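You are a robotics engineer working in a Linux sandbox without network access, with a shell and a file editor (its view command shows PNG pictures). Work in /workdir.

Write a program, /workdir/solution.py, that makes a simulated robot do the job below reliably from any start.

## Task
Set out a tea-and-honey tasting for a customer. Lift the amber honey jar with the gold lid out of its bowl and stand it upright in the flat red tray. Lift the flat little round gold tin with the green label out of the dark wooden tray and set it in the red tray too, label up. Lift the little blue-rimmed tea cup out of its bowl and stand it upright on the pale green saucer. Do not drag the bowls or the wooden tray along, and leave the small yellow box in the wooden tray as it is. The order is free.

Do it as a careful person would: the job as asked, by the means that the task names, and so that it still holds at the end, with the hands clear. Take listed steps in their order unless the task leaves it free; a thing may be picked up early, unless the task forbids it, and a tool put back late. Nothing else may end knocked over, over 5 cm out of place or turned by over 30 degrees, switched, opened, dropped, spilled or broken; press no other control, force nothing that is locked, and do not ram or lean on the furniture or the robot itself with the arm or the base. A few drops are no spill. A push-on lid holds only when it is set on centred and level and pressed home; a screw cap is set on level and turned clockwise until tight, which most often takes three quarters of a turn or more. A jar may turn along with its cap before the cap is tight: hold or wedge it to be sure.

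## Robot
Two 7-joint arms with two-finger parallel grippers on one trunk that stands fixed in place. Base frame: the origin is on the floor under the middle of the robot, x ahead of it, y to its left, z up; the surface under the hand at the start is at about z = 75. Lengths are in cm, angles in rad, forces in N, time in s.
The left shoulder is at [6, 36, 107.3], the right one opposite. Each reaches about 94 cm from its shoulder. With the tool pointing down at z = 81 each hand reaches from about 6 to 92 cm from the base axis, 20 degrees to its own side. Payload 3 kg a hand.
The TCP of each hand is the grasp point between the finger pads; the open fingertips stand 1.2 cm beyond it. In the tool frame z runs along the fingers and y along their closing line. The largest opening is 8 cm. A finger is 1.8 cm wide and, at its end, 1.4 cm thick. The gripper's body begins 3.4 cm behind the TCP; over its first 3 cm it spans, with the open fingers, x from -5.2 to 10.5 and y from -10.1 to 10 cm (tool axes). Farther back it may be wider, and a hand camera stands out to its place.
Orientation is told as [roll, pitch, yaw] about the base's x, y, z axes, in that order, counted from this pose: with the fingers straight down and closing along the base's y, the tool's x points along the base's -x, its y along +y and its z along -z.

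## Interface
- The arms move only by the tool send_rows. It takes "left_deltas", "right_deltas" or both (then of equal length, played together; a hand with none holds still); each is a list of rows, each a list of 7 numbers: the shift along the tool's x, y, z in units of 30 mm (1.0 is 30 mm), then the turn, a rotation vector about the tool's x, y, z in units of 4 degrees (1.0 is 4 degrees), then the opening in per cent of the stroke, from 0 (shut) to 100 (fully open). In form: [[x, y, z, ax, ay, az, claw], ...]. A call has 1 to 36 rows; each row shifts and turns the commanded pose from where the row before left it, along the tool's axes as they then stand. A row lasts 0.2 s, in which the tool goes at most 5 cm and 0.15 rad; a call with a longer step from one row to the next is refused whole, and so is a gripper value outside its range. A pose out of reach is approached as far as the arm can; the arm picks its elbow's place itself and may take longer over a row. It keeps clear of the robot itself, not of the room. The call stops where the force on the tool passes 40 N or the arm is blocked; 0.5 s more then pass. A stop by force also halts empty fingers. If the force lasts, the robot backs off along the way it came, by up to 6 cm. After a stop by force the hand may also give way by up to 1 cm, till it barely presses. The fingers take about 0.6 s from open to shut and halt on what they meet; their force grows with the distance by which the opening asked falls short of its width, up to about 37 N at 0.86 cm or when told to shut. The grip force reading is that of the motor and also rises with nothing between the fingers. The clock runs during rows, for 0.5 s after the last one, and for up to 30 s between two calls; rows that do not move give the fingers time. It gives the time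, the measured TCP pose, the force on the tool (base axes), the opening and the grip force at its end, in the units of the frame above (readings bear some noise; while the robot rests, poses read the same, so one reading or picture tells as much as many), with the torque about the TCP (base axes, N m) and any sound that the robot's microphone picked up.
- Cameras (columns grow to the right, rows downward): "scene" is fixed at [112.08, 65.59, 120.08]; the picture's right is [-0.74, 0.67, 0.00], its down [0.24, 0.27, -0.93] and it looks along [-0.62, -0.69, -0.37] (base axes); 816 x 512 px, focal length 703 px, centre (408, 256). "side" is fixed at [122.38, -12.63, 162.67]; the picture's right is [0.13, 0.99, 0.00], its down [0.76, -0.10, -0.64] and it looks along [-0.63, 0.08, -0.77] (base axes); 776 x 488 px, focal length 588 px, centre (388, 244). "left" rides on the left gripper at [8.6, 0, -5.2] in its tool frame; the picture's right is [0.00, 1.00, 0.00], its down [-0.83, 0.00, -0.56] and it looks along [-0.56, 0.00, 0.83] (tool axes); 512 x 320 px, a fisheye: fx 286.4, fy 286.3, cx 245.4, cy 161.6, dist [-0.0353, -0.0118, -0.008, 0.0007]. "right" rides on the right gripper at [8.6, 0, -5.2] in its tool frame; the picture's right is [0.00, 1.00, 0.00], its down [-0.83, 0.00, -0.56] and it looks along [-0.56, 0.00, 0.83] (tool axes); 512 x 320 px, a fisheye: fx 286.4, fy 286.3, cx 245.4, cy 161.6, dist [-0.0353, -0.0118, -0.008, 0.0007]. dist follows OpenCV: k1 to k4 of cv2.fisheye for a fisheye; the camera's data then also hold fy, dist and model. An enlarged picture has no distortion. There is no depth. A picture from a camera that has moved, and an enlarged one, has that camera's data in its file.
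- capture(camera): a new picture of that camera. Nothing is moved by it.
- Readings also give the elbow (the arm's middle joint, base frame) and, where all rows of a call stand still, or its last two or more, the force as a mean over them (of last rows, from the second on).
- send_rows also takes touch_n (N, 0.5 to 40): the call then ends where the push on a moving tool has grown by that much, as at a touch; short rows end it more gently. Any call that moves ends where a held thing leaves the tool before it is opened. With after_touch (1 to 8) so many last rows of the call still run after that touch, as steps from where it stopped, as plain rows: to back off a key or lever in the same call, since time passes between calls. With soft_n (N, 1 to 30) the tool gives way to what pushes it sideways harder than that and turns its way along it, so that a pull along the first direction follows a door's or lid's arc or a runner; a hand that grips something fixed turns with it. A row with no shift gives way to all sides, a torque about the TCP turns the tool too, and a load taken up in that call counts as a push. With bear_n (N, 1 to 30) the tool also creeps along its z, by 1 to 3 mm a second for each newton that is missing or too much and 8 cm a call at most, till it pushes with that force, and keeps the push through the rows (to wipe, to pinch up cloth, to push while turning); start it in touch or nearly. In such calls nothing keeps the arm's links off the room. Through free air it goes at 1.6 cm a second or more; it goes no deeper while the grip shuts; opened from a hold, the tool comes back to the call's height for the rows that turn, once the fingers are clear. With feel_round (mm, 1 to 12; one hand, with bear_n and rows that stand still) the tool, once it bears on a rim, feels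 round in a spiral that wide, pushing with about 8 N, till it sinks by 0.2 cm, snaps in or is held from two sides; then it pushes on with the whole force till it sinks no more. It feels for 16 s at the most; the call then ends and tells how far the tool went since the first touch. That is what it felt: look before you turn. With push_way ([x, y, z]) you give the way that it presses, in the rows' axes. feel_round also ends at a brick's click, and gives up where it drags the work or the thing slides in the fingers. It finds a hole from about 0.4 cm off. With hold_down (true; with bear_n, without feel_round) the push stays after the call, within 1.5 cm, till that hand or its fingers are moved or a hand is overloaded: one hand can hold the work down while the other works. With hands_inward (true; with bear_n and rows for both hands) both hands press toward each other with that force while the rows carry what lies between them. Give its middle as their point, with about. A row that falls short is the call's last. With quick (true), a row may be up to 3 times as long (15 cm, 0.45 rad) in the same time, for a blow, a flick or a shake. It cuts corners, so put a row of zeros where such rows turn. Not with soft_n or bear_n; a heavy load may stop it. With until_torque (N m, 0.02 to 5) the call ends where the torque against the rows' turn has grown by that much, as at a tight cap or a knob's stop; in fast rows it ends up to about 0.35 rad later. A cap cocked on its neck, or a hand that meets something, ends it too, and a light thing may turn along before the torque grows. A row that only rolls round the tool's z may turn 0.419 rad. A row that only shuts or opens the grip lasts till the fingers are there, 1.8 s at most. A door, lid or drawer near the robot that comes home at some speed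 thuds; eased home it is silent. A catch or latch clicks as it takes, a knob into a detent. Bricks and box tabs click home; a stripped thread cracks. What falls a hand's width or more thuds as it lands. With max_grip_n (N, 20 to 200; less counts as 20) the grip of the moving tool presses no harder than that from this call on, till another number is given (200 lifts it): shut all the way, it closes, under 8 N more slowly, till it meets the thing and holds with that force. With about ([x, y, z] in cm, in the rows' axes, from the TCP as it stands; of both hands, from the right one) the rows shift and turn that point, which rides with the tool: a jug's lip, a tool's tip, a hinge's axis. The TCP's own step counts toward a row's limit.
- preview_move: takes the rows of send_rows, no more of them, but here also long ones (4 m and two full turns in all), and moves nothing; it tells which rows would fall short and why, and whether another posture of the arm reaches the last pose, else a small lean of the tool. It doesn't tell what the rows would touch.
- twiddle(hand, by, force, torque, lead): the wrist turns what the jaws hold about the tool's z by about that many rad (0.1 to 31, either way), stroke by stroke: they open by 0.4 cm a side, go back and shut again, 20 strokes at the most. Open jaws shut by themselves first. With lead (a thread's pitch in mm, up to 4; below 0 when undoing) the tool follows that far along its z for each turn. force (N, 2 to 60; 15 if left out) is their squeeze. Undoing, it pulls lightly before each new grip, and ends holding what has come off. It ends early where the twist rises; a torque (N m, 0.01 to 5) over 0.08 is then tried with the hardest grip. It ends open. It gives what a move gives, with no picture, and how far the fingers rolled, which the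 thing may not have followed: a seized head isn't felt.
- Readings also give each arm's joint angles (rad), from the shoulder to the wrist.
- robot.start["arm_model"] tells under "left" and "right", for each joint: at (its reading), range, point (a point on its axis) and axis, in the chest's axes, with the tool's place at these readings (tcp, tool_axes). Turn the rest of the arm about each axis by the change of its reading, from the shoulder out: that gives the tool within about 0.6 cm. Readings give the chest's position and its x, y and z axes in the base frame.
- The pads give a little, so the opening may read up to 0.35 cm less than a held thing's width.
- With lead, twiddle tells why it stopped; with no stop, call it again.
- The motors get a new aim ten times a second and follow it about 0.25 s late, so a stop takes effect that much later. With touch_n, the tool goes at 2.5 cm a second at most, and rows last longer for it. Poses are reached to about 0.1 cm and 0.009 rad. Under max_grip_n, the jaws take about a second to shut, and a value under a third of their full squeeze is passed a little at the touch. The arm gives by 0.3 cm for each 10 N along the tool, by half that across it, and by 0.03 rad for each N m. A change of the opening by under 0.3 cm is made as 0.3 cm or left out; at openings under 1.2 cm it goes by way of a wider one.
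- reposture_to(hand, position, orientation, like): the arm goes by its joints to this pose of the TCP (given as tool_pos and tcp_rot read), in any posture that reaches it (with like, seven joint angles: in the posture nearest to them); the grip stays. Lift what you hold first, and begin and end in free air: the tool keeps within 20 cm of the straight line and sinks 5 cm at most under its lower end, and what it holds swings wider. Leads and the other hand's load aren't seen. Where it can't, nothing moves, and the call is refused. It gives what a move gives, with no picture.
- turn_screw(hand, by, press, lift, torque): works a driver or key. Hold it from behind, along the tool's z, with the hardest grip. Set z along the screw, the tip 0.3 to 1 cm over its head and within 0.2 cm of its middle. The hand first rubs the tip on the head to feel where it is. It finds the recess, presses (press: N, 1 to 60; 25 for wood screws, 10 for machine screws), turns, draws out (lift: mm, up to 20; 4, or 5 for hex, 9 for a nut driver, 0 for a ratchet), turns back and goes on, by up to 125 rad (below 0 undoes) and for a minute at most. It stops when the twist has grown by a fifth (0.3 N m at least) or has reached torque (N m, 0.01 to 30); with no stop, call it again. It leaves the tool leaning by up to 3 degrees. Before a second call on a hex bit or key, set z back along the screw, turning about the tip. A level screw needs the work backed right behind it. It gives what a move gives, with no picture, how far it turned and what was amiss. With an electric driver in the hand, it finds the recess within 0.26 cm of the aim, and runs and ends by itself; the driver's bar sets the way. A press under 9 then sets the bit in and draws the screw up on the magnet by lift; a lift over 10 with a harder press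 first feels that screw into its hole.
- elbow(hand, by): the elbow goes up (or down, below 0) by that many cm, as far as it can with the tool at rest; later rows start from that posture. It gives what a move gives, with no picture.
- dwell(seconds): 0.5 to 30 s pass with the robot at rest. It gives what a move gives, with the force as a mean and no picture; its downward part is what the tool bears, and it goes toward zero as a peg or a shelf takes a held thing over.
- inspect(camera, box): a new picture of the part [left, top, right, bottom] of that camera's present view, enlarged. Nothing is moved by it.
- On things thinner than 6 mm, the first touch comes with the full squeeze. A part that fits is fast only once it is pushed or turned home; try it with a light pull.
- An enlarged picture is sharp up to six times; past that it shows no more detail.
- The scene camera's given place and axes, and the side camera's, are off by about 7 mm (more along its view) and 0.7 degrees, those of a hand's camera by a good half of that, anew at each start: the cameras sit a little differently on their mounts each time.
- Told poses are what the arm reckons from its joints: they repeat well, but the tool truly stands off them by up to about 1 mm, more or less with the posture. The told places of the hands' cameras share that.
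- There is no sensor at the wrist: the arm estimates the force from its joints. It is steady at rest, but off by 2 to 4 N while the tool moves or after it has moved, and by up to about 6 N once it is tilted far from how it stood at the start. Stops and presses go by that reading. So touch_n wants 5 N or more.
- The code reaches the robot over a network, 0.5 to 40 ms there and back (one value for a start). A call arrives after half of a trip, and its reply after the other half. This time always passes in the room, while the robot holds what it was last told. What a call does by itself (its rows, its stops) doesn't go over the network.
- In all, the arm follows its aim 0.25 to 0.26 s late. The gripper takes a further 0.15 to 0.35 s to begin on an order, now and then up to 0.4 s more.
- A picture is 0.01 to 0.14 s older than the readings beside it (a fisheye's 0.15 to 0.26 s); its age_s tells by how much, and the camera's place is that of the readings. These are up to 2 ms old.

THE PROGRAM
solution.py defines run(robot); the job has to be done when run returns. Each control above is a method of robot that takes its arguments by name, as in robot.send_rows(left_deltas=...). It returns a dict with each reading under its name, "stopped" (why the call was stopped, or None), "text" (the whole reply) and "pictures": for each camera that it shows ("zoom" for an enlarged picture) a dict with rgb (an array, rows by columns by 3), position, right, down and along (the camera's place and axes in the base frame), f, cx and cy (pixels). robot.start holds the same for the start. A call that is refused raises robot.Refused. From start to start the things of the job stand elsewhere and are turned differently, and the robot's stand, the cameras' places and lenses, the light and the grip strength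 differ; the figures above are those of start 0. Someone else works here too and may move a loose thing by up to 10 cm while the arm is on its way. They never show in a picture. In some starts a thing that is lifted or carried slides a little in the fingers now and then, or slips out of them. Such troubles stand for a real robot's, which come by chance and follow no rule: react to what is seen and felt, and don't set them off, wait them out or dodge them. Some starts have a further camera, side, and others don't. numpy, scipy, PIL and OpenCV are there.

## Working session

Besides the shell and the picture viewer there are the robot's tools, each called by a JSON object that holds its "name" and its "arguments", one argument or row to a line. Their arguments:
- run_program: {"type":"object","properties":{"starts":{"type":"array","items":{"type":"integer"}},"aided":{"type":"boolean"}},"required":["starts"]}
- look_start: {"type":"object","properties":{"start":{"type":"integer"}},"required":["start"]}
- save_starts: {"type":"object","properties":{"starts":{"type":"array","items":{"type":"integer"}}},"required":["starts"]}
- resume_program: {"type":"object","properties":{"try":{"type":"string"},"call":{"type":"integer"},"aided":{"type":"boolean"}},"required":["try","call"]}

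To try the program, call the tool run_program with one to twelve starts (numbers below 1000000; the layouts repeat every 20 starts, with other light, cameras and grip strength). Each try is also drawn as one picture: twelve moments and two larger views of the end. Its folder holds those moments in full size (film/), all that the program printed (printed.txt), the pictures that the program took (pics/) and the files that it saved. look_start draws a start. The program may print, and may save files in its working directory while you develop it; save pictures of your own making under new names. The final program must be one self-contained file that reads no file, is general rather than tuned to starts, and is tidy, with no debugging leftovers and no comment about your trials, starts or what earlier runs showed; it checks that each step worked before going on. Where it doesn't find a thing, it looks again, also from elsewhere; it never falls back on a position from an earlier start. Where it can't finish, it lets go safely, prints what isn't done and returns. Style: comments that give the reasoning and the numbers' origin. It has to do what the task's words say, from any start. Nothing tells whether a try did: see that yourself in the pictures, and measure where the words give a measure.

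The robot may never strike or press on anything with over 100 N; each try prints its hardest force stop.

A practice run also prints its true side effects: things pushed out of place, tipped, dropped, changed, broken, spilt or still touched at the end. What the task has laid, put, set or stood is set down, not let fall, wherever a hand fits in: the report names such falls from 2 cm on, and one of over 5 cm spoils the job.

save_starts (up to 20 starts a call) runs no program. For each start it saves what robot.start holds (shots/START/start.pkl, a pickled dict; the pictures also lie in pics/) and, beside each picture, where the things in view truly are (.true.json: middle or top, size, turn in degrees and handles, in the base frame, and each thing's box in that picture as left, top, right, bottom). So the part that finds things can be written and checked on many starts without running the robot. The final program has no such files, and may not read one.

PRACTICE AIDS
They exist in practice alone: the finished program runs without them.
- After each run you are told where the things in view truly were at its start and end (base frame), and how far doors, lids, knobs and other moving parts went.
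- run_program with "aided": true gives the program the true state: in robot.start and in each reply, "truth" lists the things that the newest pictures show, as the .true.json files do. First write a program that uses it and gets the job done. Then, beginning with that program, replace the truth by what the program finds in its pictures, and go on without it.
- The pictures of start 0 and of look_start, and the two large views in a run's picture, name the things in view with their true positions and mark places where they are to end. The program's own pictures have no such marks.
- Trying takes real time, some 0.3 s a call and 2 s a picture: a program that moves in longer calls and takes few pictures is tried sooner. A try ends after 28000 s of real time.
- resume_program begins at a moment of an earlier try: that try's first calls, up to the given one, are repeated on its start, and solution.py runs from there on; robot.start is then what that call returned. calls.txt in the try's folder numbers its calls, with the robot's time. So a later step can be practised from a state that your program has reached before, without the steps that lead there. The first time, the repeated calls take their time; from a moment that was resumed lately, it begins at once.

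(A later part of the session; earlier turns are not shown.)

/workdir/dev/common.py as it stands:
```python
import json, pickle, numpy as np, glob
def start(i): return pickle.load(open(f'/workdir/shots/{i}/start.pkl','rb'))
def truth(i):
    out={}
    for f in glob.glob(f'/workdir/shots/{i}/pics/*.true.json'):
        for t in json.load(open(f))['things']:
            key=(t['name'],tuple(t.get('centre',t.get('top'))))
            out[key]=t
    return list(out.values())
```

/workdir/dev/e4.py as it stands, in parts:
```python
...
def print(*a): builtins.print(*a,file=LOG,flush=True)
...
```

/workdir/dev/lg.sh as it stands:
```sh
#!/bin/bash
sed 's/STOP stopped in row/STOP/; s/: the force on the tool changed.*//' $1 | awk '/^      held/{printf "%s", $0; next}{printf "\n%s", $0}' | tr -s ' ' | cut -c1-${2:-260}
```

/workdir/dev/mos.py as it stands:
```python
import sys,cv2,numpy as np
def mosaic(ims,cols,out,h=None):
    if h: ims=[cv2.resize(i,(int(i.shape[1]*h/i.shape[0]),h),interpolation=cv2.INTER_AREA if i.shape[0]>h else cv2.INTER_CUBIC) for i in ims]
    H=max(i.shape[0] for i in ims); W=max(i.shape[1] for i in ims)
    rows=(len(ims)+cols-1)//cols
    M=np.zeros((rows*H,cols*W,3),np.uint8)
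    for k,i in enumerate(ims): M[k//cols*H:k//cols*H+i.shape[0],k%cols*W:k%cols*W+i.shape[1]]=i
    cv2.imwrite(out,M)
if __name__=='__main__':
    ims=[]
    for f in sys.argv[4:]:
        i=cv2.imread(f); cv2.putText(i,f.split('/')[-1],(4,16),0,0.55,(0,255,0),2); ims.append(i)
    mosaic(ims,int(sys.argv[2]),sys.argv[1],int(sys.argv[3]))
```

View /workdir/dev/v1.png

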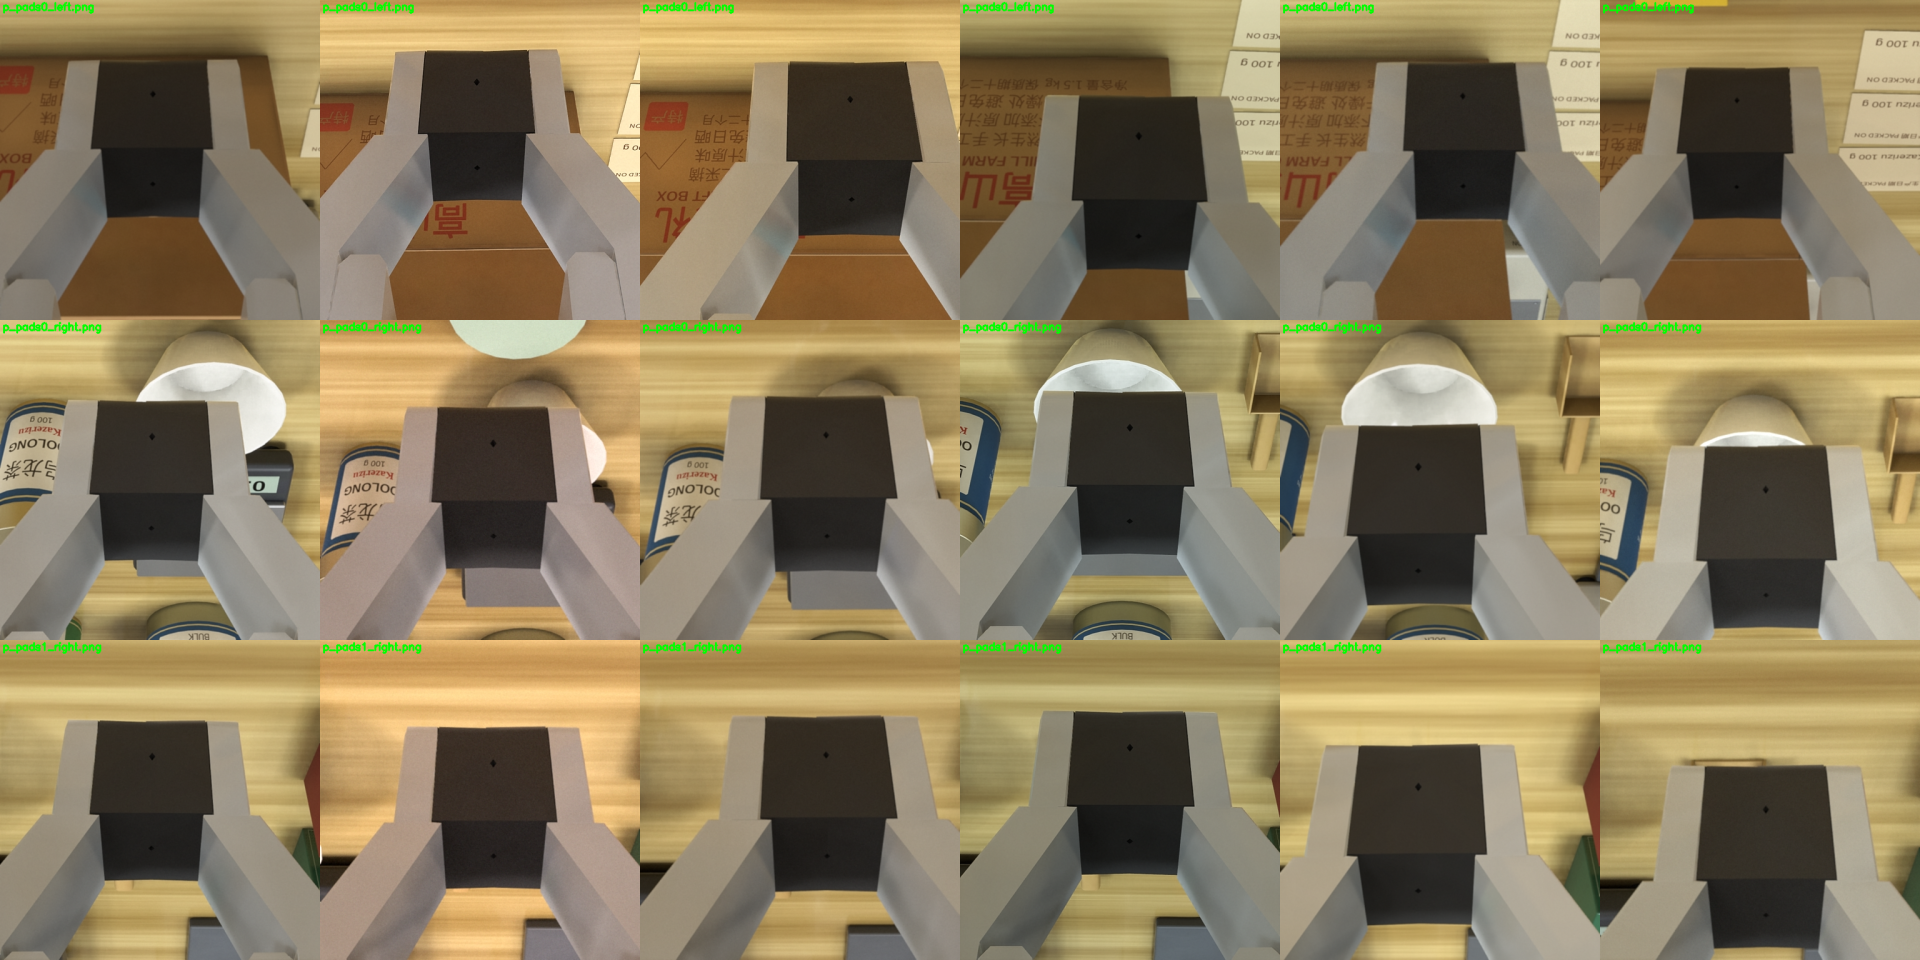

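```bash
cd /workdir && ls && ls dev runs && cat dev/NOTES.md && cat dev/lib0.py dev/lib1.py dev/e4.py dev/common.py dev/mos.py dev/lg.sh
```

```text
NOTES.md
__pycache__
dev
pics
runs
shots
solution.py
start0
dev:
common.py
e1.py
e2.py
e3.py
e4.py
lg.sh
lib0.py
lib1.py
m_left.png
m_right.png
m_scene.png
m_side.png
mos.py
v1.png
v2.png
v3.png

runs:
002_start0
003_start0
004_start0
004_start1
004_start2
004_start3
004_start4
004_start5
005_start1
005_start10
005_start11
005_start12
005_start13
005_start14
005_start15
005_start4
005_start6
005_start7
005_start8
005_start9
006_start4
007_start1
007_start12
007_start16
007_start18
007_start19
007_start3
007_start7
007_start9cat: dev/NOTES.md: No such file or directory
```

```bash
cd /workdir; cat dev/lib0.py dev/lib1.py dev/e4.py dev/common.py dev/mos.py dev/lg.sh; ls runs/007_start1; cat shots/0/pics/*left*.true.json | head -80
```

```text
import numpy as np, pickle, cv2
from scipy.spatial.transform import Rotation as Rot
DOWN=np.diag([-1.,1.,-1.])
def ori(roll=0,pitch=0,yaw=0): return Rot.from_euler('xyz',[roll,pitch,yaw]).as_matrix()@DOWN
class B:
    def __init__(s,robot):
        s.r=robot; s.last=robot.start; s.n=0; s.claw={h:min(100,robot.start[h+'_width']/8*100) for h in('left','right')}; s.log=[]
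    def pose(s,h): return np.array(s.last[h+'_tool_pos']), ori(*s.last[h+'_tcp_rot'])
    def rows(s,h,way,step=4.0,turn=0.13,claw=None):
        p,R=s.pose(h); rows=[]
        if claw is not None: s.claw[h]=claw/8*100
        for q,Q in way:
            q=np.array(q,float); Q=R if Q is None else Q
            rv=Rot.from_matrix(R.T@Q).as_rotvec()
            n=max(1,int(np.ceil(max(np.linalg.norm(q-p)/step,np.linalg.norm(rv)/turn))))
            d=(q-p)/n; dR=Rot.from_rotvec(rv/n).as_matrix()
            for i in range(n):
                rows.append([*map(float,R.T@d/3),*map(float,np.degrees(rv/n)/4),float(s.claw[h])]); R=R@dR
            p=q
        return rows
    def show(s,h,tag=''):
        l=s.last
        print(tag,h,'t',l['time_s'],'pos',l[h+'_tool_pos'],'rot',l[h+'_tcp_rot'],'F',l[h+'_force'],'w',l[h+'_width'],'g',l[h+'_grasp_force'],'stop',l['stopped'], 'pics',list(l.get('pictures',{})))
    def go(s,h,q,Q=None,step=4.0,claw=None,still=0,**kw):
        rows=s.rows(h,[(q,Q)],step,claw=claw)
        rows+= [[0]*6+[s.claw[h]]]*still
        for i in range(0,len(rows),36):
            s.last=s.r.send_rows(**{h+'_deltas':rows[i:i+36]},**kw)
            if s.last['stopped']: break
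        s.show(h,'go %s'%np.round(q,2))
        return s.last
    def grip(s,h,w,n=1,**kw):
        s.claw[h]=w/8*100
        s.last=s.r.send_rows(**{h+'_deltas':[[0]*6+[s.claw[h]]]*n},**kw); s.show(h,'grip %s'%w)
    def keep(s,tag,r,key):
        d=dict(r['pictures'][key]); d['tag']=tag; d['read']={k:v for k,v in s.last.items() if k not in('pictures','arm_model')}; d['truth']=r.get('truth'); d['reply']={k:v for k,v in r.items() if k not in('pictures','arm_model')}
        pickle.dump(d,open(f'p_{tag}.pkl','wb')); cv2.imwrite(f'p_{tag}.png',d['rgb'][:,:,::-1]); return d
    def cap(s,cam,tag): return s.keep(tag,s.r.capture(camera=cam),cam)
    def cam(s,cam):
        c=dict(s.r.start['pictures'][cam]) if cam in s.r.start['pictures'] else dict(s.cams[cam])
        if cam in('left','right'):
            p,R=s.pose(cam)
            c.update(position=p+R@[8.65,0,-5.2],right=R@[0,1,0],down=R@[-.827,0,-.562],along=R@[-.562,0,.827])
        return c
    def zoom(s,cam,P,rad,tag):
        c=s.cam(cam); u=proj(c,np.array(P,float)); r=c['f']*rad/np.linalg.norm(np.array(P)-c['position'])
        H,W=c['rgb'].shape[:2]
        box=[max(0,int(u[0]-r)),max(0,int(u[1]-r)),min(W,int(u[0]+r)),min(H,int(u[1]+r))]
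        try: r=s.r.inspect(camera=cam,box=box)
        except s.r.Refused as e: print('refused',tag,box,e); return
        d=s.keep(tag,r,'zoom'); print(tag,box,d['rgb'].shape,d['f'],d['cx'],d['cy']); return d
def proj(c,P):
    v=(np.asarray(P,float)-c['position'])@np.array([c['right'],c['down'],c['along']]).T
    if c.get('model')=='fisheye':
        r=np.hypot(v[...,0],v[...,1])+1e-9; t=np.arctan2(r,v[...,2]); k=c['dist']
        td=t*(1+k[0]*t**2+k[1]*t**4+k[2]*t**6+k[3]*t**8)
        return np.stack([c['cx']+c['f']*td*v[...,0]/r,c['cy']+c['fy']*td*v[...,1]/r],-1)
    return np.stack([c['cx']+c['f']*v[...,0]/v[...,2],c['cy']+c['f']*v[...,1]/v[...,2]],-1)
def T(r,name):
    return [t for t in r['truth'] if t['name']==name]
NAMES=['tea cup','honey jar','sample tea tin','saucer','void card tray','tin tray','tea sample box','tea bowl']
class C(B):
    prev={}
    held=None
    def show(s,h,tag=''):
        l=s.last
        print(tag,h[0],'t',l['time_s'],l[h+'_tool_pos'],'F',l[h+'_force'],'w',l[h+'_width'],'g',l[h+'_grasp_force'],'STOP '+l['stopped'] if l['stopped'] else '', [x for x in l['text'].split('\n') if not x.startswith(('left','right','chest','time','stopped'))] or '')
        for t in l['truth']:
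            if t['name'] in NAMES:
                k=t['name']+(str(t['centre'][1]>0) if t['name']=='tea bowl' else '')
                v=np.r_[t['centre'],t['tilt']/10]
                if t['name']==s.held: print('      held',k,np.round(np.array(t['centre'])-l[h+'_tool_pos'],1),'tilt',t['tilt'])
                elif k in s.prev and np.abs(v-s.prev[k]).max()>0.15: print('      MOVED',k,s.prev[k],'->',v,t['yaw'])
                s.prev[k]=v
    def at(s,n): return s.prev[n][:3]*[1,1,0]
Z=np.array([0,0,1.])
def lean(h,P,tilt,spin=0):
    sh=np.array([6,36 if h=='left' else -36]); a=np.arctan2(P[1]-sh[1],P[0]-sh[0])
    return ori(0,-np.radians(tilt),a)@Rot.from_euler('z',spin,degrees=True).as_matrix(), np.array([np.cos(a),np.sin(a),0])
import builtins
LOG=open('log.txt','w')
def print(*a): builtins.print(*a,file=LOG,flush=True)
def run(robot):
    b=C(robot); b.prev={'void card tray':np.r_[T(robot.start,'void card tray bed')[0]['top'][:2],75.6,0]}; b.show('left')
    for h,y in(('left',22),('right',-40)):
        b.go(h,[66,y,104],ori(),claw=0); b.cap(h,'survey_'+h); b.zoom(h,b.pose(h)[0],2.2,'pads0_'+h)
    Q=ori(0,np.radians(-10),0)
    def lost(n,h):
        builtins.print('LOST',n)
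        b.held=None
        b.go(h,b.pose(h)[0]*[1,1,0]+100*Z,None,claw=8,still=6)
        c=np.array(T(b.last,n)[0]['centre']); builtins.print(T(b.last,n))
        if c[2]<70: return
        b.go(h,[66,22,104],ori()); b.cap(h,'lost_s_'+n[-3:])
        for k,(dy,yaw) in enumerate(((0,0),(3,-0.9),(-3,0.9))):
            b.go(h,c*[1,1,0]+[-3,dy,94],ori(0,0,yaw)); b.zoom(h,c,8,'lost%d_%s'%(k,n[-3:]))
    n='sample tea tin'
    b.go('left',b.at(n)+[-2,0,92],ori()); b.zoom('left',b.pose('left')[0],2.2,'pads1_left'); b.zoom('left',b.at(n)+78*Z,6,'tin0')
    b.go('left',b.at(n)+85*Z,Q,claw=7);  b.zoom('left',b.at(n)+78*Z,4,'tin1')
    b.go('left',b.at(n)+76.9*Z,Q,step=2); b.held=n; b.grip('left',0)
    b.go('left',b.at(n)+82.3*Z,Q,step=1.5)
    g=lambda: b.at('void card tray')+[0,-2.5,0]
    b.go('left',g()+82.3*Z,lean('left',g(),10)[0],step=2.5)
    if b.last['left_grasp_force']>10 and b.last['left_width']>4: b.cap('left','tinheld'); b.go('left',g()+76.5*Z,None,step=0.4,touch_n=5)
    if b.last['left_grasp_force']>10 and b.last['left_width']>4: b.grip('left',7); b.held=None; b.go('left',g()+94*Z,None)
    else: lost(n,'left')
    n='honey jar'
    b.go('left',b.at(n)+[-2,0,100],ori(),claw=8); b.zoom('left',b.at(n)+84*Z,7,'jar0')
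    b.go('left',b.at(n)+93*Z,Q); b.zoom('left',b.at(n)+86*Z,5,'jar1'); b.go('left',b.at(n)+83.7*Z,Q,step=1.5); b.held=n; b.grip('left',0)
    b.go('left',b.at(n)+89.2*Z,Q,step=1.5)
    g=lambda: b.at('void card tray')+[0,5,0]
    p=b.at(n); R=lean('left',g(),10)[0]
    b.last=robot.send_rows(left_deltas=b.rows('left',[(p+[-4.7,-12,89.2],Q),(p+[-4.7,-22,89.2],R),(g()+89.2*Z,R)],step=2.5)); b.show('left','carry')
    if b.last['left_grasp_force']>10 and b.last['left_width']>4: b.cap('left','jarheld'); b.go('left',g()+81.5*Z,None,step=0.4,touch_n=5)
    if b.last['left_grasp_force']>10 and b.last['left_width']>4: b.grip('left',8); b.held=None; b.go('left',g()+95*Z,None)
    else: lost(n,'left')
    b.go('left',g()+[-6,0,100],ori()); b.cap('left','end_left'); b.zoom('left',g()+[0,-3,79],12,'end_leftz')
    b.go('left',[55,30,100],ori())
    n='tea cup'
    Q,u=lean('right',b.at(n),15)
    b.go('right',b.at(n)+[-2,0,94],ori()); b.zoom('right',b.pose('right')[0],2.2,'pads1_right'); b.zoom('right',b.at(n)+80*Z,6,'cup0')
    b.go('right',b.at(n)+86*Z,Q,claw=1.3); b.zoom('right',b.at(n)+80*Z,5,'cup1')
    b.go('right',b.at(n)+79.5*Z-0.3*u,Q,step=1.5); b.held=n
    b.go('right',b.pose('right')[0]+0.05*Z,Q,claw=3.0,still=4)
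    b.go('right',b.at(n)+86*Z,Q,step=1.5); b.cap('right','cupheld')
    g=lambda: b.at('saucer')
    b.go('right',g()+86*Z,lean('right',g(),15)[0],step=2.5); b.cap('right','cupheld2'); b.go('right',g()+82*Z,None,step=1.5); b.cap('right','cupheld3')
    b.go('right',g()+78.3*Z,None,step=0.3,touch_n=5); b.cap('right','cupheld4'); b.grip('right',1.3); b.held=None; b.go('right',b.pose('right')[0]+10*Z,None)
    b.go('right',g()+[-4,0,95],None); b.cap('right','end_right'); b.zoom('right',g()+78*Z,8,'end_rightz')
import json, pickle, numpy as np, glob
def start(i): return pickle.load(open(f'/workdir/shots/{i}/start.pkl','rb'))
def truth(i):
    out={}
    for f in glob.glob(f'/workdir/shots/{i}/pics/*.true.json'):
        for t in json.load(open(f))['things']:
            key=(t['name'],tuple(t.get('centre',t.get('top'))))
            out[key]=t
    return list(out.values())
import sys,cv2,numpy as np
def mosaic(ims,cols,out,h=None):
    if h: ims=[cv2.resize(i,(int(i.shape[1]*h/i.shape[0]),h),interpolation=cv2.INTER_AREA if i.shape[0]>h else cv2.INTER_CUBIC) for i in ims]
    H=max(i.shape[0] for i in ims); W=max(i.shape[1] for i in ims)
    rows=(len(ims)+cols-1)//cols
    M=np.zeros((rows*H,cols*W,3),np.uint8)
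    for k,i in enumerate(ims): M[k//cols*H:k//cols*H+i.shape[0],k%cols*W:k%cols*W+i.shape[1]]=i
    cv2.imwrite(out,M)
if __name__=='__main__':
    ims=[]
    for f in sys.argv[4:]:
        i=cv2.imread(f); cv2.putText(i,f.split('/')[-1],(4,16),0,0.55,(0,255,0),2); ims.append(i)
    mosaic(ims,int(sys.argv[2]),sys.argv[1],int(sys.argv[3]))
#!/bin/bash
sed 's/STOP stopped in row/STOP/; s/: the force on the tool changed.*//' $1 | awk '/^      held/{printf "%s", $0; next}{printf "\n%s", $0}' | tr -s ' ' | cut -c1-${2:-260}
calls.txt
film
film.png
log.txt
p_cup0.pkl
p_cup0.png
p_cup1.pkl
p_cup1.png
p_cupheld.pkl
p_cupheld.png
p_cupheld2.pkl
p_cupheld2.png
p_cupheld3.pkl
p_cupheld3.png
p_cupheld4.pkl
p_cupheld4.png
p_end_left.pkl
p_end_left.png
p_end_leftz.pkl
p_end_leftz.png
p_end_right.pkl
p_end_right.png
p_end_rightz.pkl
p_end_rightz.png
p_jar0.pkl
p_jar0.png
p_jar1.pkl
p_jar1.png
p_jarheld.pkl
p_jarheld.png
p_pads0_left.pkl
p_pads0_left.png
p_pads0_right.pkl
p_pads0_right.png
p_pads1_left.pkl
p_pads1_left.png
p_pads1_right.pkl
p_pads1_right.png
p_survey_left.pkl
p_survey_left.png
p_survey_right.pkl
p_survey_right.png
p_tin0.pkl
p_tin0.png
p_tin1.pkl
p_tin1.png
p_tinheld.pkl
p_tinheld.png
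pics
printed.txt
solution.py
{"time_s": 0.0, "things": [{"name": "honey jar", "centre": [74.0, 34.3, 81.6], "size": [7.2, 7.2, 9.5], "yaw": -90.0, "tilt": 0, "foot_top_z": [76.9, 86.4], "box": [283, 169, 355, 257]}, {"name": "void card tray bed", "top": [74.0, -5.0, 75.4], "size": [20.8, 10.8], "yaw": -90.0}, {"name": "sample tea tin", "centre": [70.0, 17.3, 76.9], "size": [5.2, 5.2, 3.0], "yaw": -90.0, "tilt": 0, "foot_top_z": [75.4, 78.4], "box": [157, 137, 200, 182]}, {"name": "tea cup", "centre": [71.0, -25.7, 77.8], "size": [6.6, 6.6, 4.3], "yaw": -90.0, "tilt": 0, "foot_top_z": [75.7, 80.0], "box": [-33, 155, -13, 185]}, {"name": "saucer", "centre": [65.1, -46.7, 75.6], "size": [10.0, 10.0, 1.2], "yaw": 57.0, "tilt": 0, "foot_top_z": [75.0, 76.2], "box": [-53, 126, -44, 158]}, {"name": "tea sample box", "centre": [77.3, 17.3, 77.6], "size": [6.0, 7.5, 4.5], "yaw": -90.0, "tilt": 0, "foot_top_z": [75.4, 79.9], "box": [155, 175, 210, 235]}, {"name": "tea bowl", "centre": [74.0, 34.3, 77.9], "size": [11.2, 11.2, 5.9], "yaw": -90.0, "tilt": 0, "foot_top_z": [75.0, 80.9], "box": [269, 159, 358, 232]}, {"name": "tin tray", "centre": [74.0, 17.3, 76.5], "size": [13.0, 16.0, 3.0], "yaw": -90.0, "tilt": 0, "foot_top_z": [75.0, 78.0], "box": [123, 123, 233, 231]}, {"name": "tea bowl", "centre": [71.0, -25.7, 77.9], "size": [11.2, 11.2, 5.9], "yaw": -90.0, "tilt": 0, "foot_top_z": [75.0, 80.9], "box": [-40, 143, -4, 199]}, {"name": "void card tray", "centre": [74.0, -5.0, 75.6], "size": [22.0, 12.0, 1.2], "yaw": -90.0, "tilt": 0, "foot_top_z": [75.0, 76.2], "box": [5, 138, 123, 209]}, {"name": "open gift box front flap", "centre": [96.2, 12.0, 91.2], "handles": [[95.8, 12.0, 93.5]], "moves": "turns", "axis": [0.0, -1.0, 0.0], "pivot": [96.8, 12.0, 88.2], "now": 100.0, "shut_open":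 [0.0, 170.0], "box": [80, 309, 243, 362]}, {"name": "tea box sleeve", "centre": [92.0, 35.0, 75.1], "size": [9.0, 7.0, 0.1], "yaw": -92.0, "tilt": 0, "foot_top_z": [75.0, 75.1], "box": [270, 241, 320, 267]}]}
```

View /workdir/start0/pics/000_side.png

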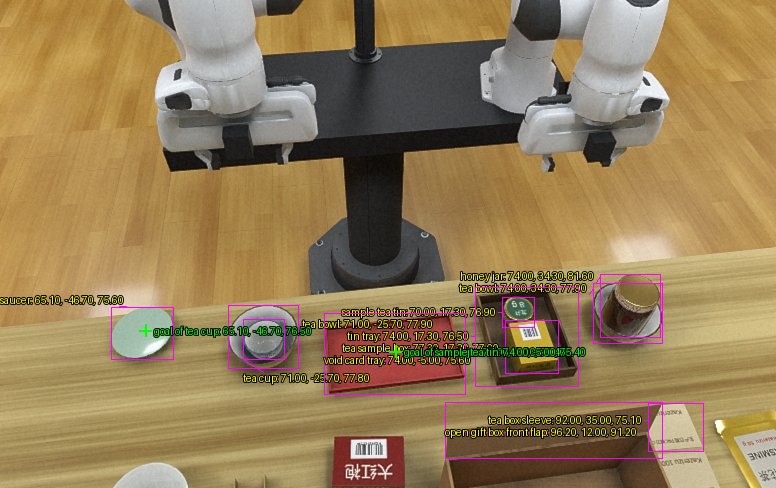

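```bash
cd /workdir && python dev/mos.py dev/v1.png 3 320 runs/007_start{1,3,7}/p_survey_left.png runs/007_start{9,12,16}/p_survey_left.png runs/007_start{1,3,7}/p_survey_right.png runs/007_start{9,12,16}/p_survey_right.png
python dev/mos.py dev/v2.png 6 256 runs/007_start{1,3,7,9}/p_{tin0,tin1,jar0,jar1,cup0,cup1}.png
```

```text
(no output)
```

View /workdir/dev/v1.png

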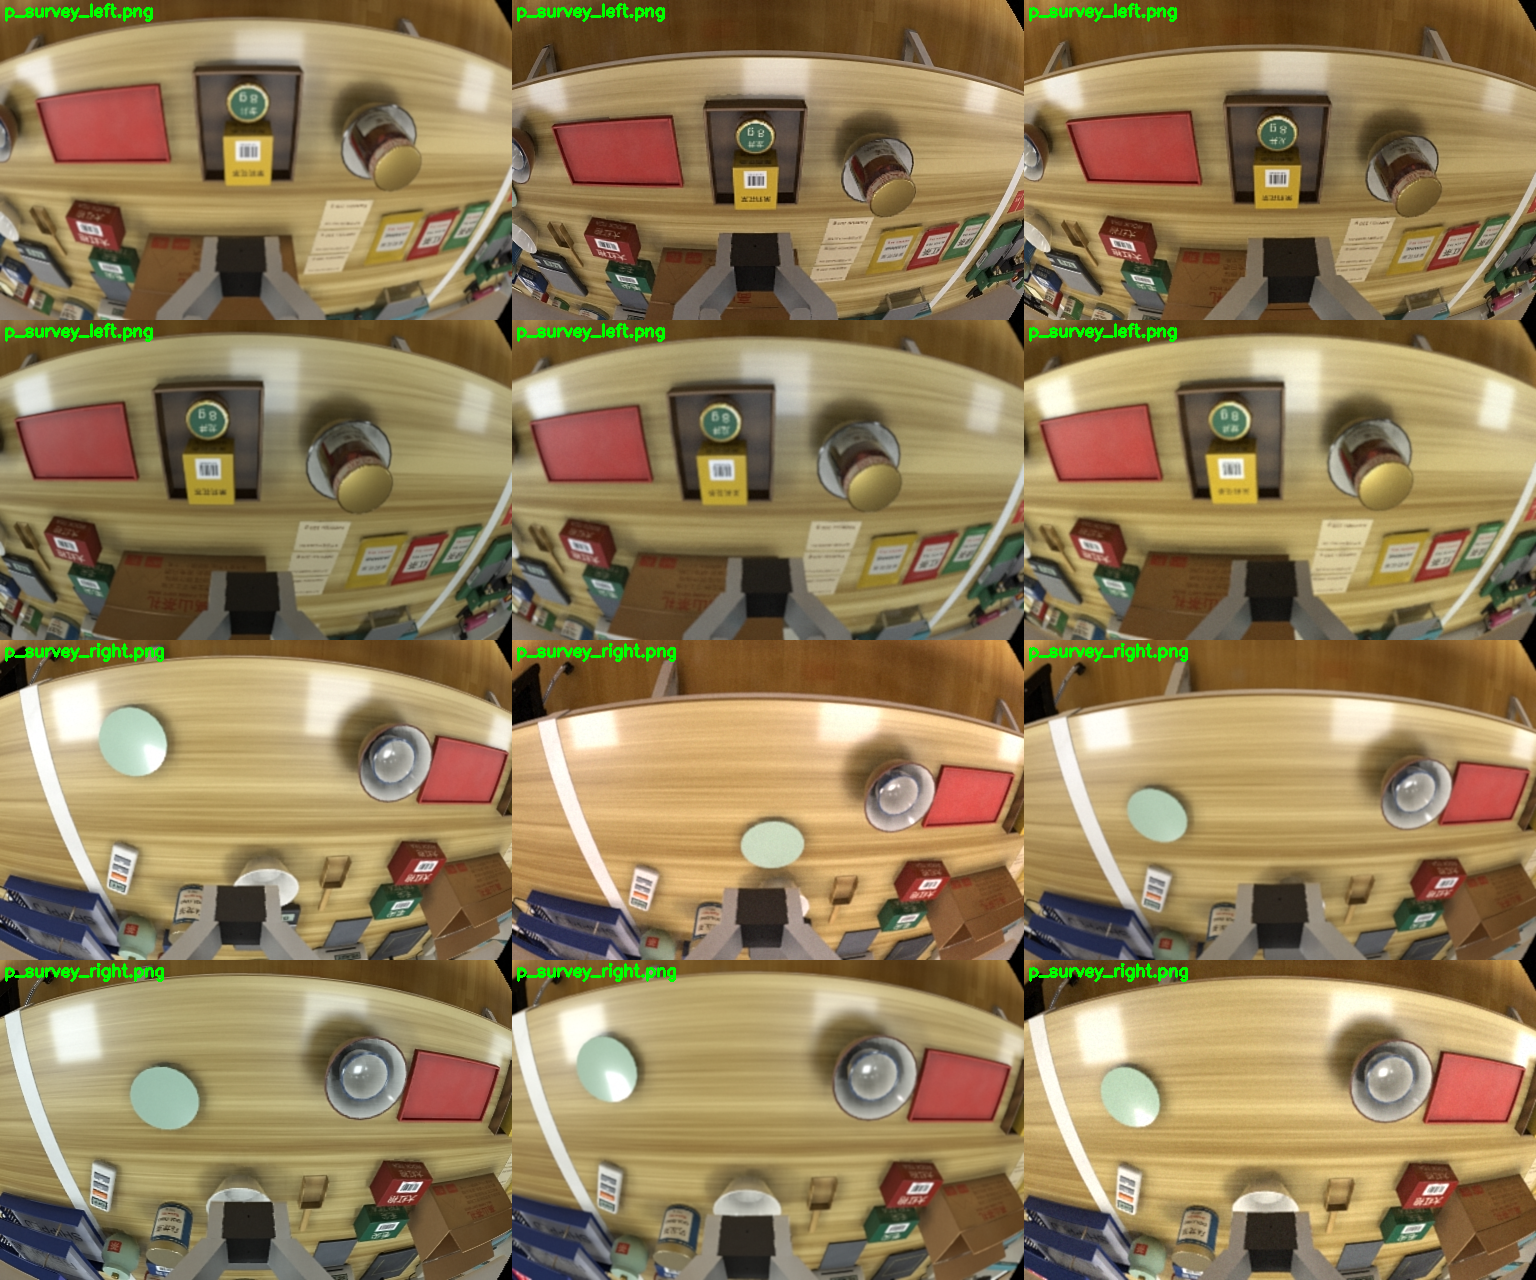

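View /workdir/dev/v2.png

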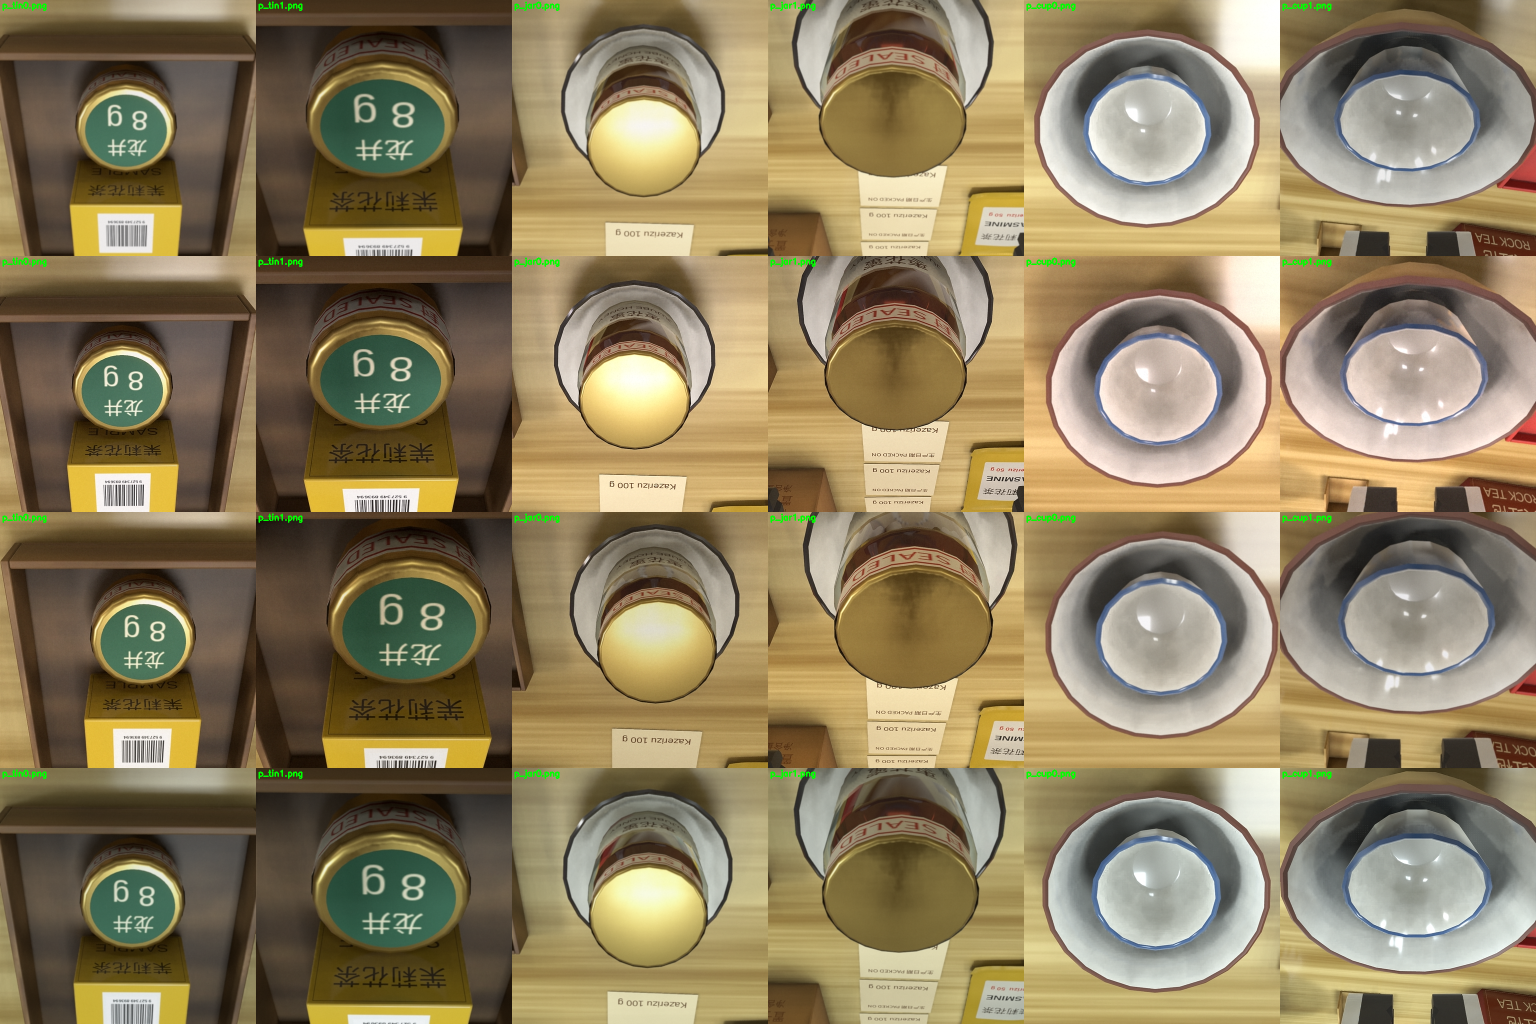

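```bash
cd /workdir && for s in 12 18; do echo == $s; bash dev/lg.sh runs/007_start$s/log.txt 230 | grep -v '^pads\|^tin[01]\|^jar[01]\|^cup[01]' | sed -n 5,14p; done; grep -h MOVED runs/00[4567]*/log.txt runs/004*/printed.txt 2>/dev/null| grep -v "honey\|cup" | cut -c1-150 | awk '{$1=$1};1' | grep -v "sample tea tin" | head -30
python - <<'E'
import sys; sys.path.insert(0,'dev')
from common import *
s=start(0)
for h in ('left','right'):
    m=s['arm_model'][h]
    print(h, m if h=='left' else [ (j['at'],j['range']) for j in m['joints']] if 'joints' in m else m.keys())
E
```

```text
== 12
go [68. 17.3 92. ] l t 4.8 [68.06, 17.28, 92.08] F [-1.0, -2.3, 0.6] w 0.0 g 21.8 
go [70. 17.3 85. ] l t 5.9 [69.9, 17.26, 85.02] F [-0.4, -3.5, 0.1] w 6.97 g 0.1 
go [70. 17.3 76.9] l t 7.5 [70.12, 17.36, 76.87] F [-1.6, -2.4, 1.2] w 6.97 g 0.1 
grip 0 l t 9.1 [70.03, 17.35, 76.78] F [-0.7, -2.5, 1.1] w 4.99 g 27.9 held sample tea tin [-0. -0.1 0.2] tilt 1
go [70. 17.3 82.3] l t 10.4 [70.01, 17.33, 82.31] F [-0.1, -2.1, -1.9] w 4.99 g 28.1 held sample tea tin [-0. -0. 0.2] tilt 1
go [74. -7.5 82.3] l t 13.1 [73.92, -7.52, 82.33] F [0.3, -0.6, -0.1] w 4.99 g 28.1 held sample tea tin [-0. 0. 0.2] tilt 1
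go [74. -7.5 76.5] l t 16.9 [73.97, -7.53, 76.76] F [-2.2, -5.0, 2.6] w 4.99 g 28.0 STOP 15 (left hand) held sample tea tin [-0.1 0. 0.2] tilt 1
grip 7 l t 17.8 [73.96, -7.53, 76.76] F [-0.9, -5.5, 0.6] w 6.97 g 0.0 held sample tea tin [-0.1 0. 0.1] tilt 0
go [74. -7.5 94. ] l t 19.3 [73.93, -7.52, 93.94] F [0.0, -2.9, -0.8] w 6.97 g 0.1 
go [ 72. 34.4 100. ] l t 22.0 [72.13, 34.23, 100.18] F [-1.1, -3.5, -0.7] w 7.98 g 0.1 
== 18
go [73. 17.3 92. ] l t 4.0 [73.14, 17.22, 92.14] F [-0.3, 0.3, 0.9] w 0.0 g 32.7 
go [75. 17.3 85. ] l t 5.1 [74.92, 17.32, 84.95] F [0.5, 0.6, 0.2] w 7.02 g 0.0 
go [75. 17.3 76.9] l t 6.6 [75.06, 17.34, 79.74] F [0.1, -0.8, 0.6] w 6.99 g 0.0 STOP 5 (left hand): the force on the tool passed its limit at 40 N (the readings are from after the stop); the commanded pose is now the measured one
 MOVED sample tea tin [75. 17.3 76.9 0. ] -> [74.2 20.4 76.9 0. ] -84.0
grip 0 l t 7.9 [75.06, 17.36, 79.76] F [0.7, -0.2, -0.3] w 0.0 g 29.5 ['stops so far: 1, the hardest at 40 N'] held sample tea tin [-0.9 2. -2.9] tilt 0
go [74.2 19.4 82.3] l t 9.0 [74.22, 19.41, 82.26] F [1.7, -0.2, -0.2] w 0.0 g 29.8 ['stops so far: 1, the hardest at 40 N'] held sample tea tin [-0. -0. -5.4] tilt 0
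go [79. -7.5 82.3] l t 11.8 [78.52, -6.25, 82.35] F [-1.3, -0.4, -1.0] w 0.0 g 29.5 ['stops so far: 1, the hardest at 40 N'] held sample tea tin [-4.3 25.6 -5.4] tilt 0
go [ 78.52 -6.25 100. ] l t 13.3 [78.4, -6.15, 96.54] F [0.2, 1.1, 0.0] w 8.01 g 0.0 ['stops so far: 1, the hardest at 40 N']
go [ 66 22 104] l t 15.7 [65.99, 22.04, 103.91] F [1.1, -0.2, 0.5] w 8.01 g 0.0 ['stops so far: 1, the hardest at 40 N']
go [71.2 19.4 94. ] l t 17.0 [71.26, 19.44, 93.89] F [0.7, 0.9, 0.1] w 8.01 g 0.1 ['stops so far: 1, the hardest at 40 N']
MOVED void card tray [74. -5. 75.6 0. ] -> [73.5 -5.7 75.6 0. ] -90.0
MOVED tea bowlFalse [ 71. -25.7 77.9 0. ] -> [ 71.2 -25.7 78. 0.2] -90.0
MOVED tea bowlFalse [ 71.2 -25.7 78. 0.1] -> [ 71.7 -25.6 78. 0.2] -90.0
MOVED tea bowlFalse [ 71.7 -25.6 78. 0.2] -> [ 71.8 -25.6 77.9 0. ] -90.0
MOVED tea bowlFalse [ 71. -20.7 78. 0. ] -> [ 72.2 -20.1 78.8 3.7] -85.0
MOVED tea bowlFalse [ 72.2 -20.1 78.8 3.6] -> [ 74.4 -19.6 77.9 0. ] -87.0
MOVED saucer [ 70.7 -54.6 75.6 0. ] -> [ 75.6 -49.9 75.6 0. ] -68.0
MOVED tea bowlFalse [ 76.1 -20.6 77.9 0. ] -> [ 77.2 -20.2 78.8 3.7] -87.0
MOVED tea bowlFalse [ 77.2 -20.2 78.8 3.7] -> [ 77.4 -20.2 78.8 3.6] -87.0
MOVED tea bowlFalse [ 77.4 -20.2 78.8 3.6] -> [ 79.5 -19.7 77.9 0. ] -90.0
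MOVED tea bowlFalse [ 76.1 -20.6 78. 0. ] -> [ 77.2 -20.2 78.8 3.7] -87.0
MOVED tea bowlFalse [ 77.3 -20.2 78.8 3.6] -> [ 79.5 -19.7 77.9 0. ] -89.0
MOVED void card tray [ 74. -10. 75.6 0. ] -> [74.1 -9.6 75.6 0. ] -90.0
MOVED tea sample box [77.3 12.3 77.6 0. ] -> [77.3 9.3 77.6 0. ] -90.0
MOVED tea bowlFalse [ 71. -30.7 77.9 0. ] -> [ 71.2 -30.6 78. 0.2] -90.0
MOVED tea bowlFalse [ 71.2 -30.6 78. 0.3] -> [ 71.5 -30.6 78.1 0.3] -91.0
MOVED tea bowlFalse [ 71.5 -30.6 78.1 0.3] -> [ 71.6 -30.6 77.9 0. ] -91.0
MOVED saucer [ 69.4 -67.7 75.6 0. ] -> [ 75.3 -74.4 75.6 0. ] -21.0
MOVED tea bowlFalse [ 71. -25.6 77.9 0. ] -> [ 71.3 -25.6 78.1 0.3] -90.0
MOVED tea bowlFalse [ 71.3 -25.7 78.1 0.3] -> [ 71.7 -25.6 78.1 0.3] -90.0
MOVED tea bowlFalse [ 71.7 -25.6 78.1 0.3] -> [ 71.8 -25.6 77.9 0. ] -90.0
left {'at': [0.11275, 0.04433, 0.08308, 2.17032, -0.00262, 0.92607, 0.19513], 'range': [[-2.86234, 2.86234], [-1.72788, 1.72788], [-2.86234, 2.86234], [0.10472, 3.03687], [-2.86234, 2.86234], [-0.57596, 3.12414], [-3.64774, 2.07694]], 'point': [[6.0, 36.0, 0.0], [6.0, 36.0, 0.0], [7.39, 35.84, 31.57], [15.48, 34.24, 31.2], [50.45, 27.24, 14.76], [50.45, 27.24, 14.76], [59.09, 25.5, 4.06]], 'axis': [[0.0, 0.0, -1.0], [0.1125, 0.9937, 0.0], [-0.0441, 0.005, -0.999], [0.1945, 0.9809, -0.0037], [-0.7842, 0.1577, 0.6002], [0.1961, 0.9806, -0.0016], [-0.0006, 0.0017, 1.0]], 'slides': [False, False, False, False, False, False, False], 'tcp': [59.09, 25.48, -5.94], 'tool_axes': [[-1.0, 0.0023, -0.0006], [0.0023, 1.0, -0.0017], [0.0006, -0.0017, -1.0]]}
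right dict_keys(['at', 'range', 'point', 'axis', 'slides', 'tcp', 'tool_axes'])
```

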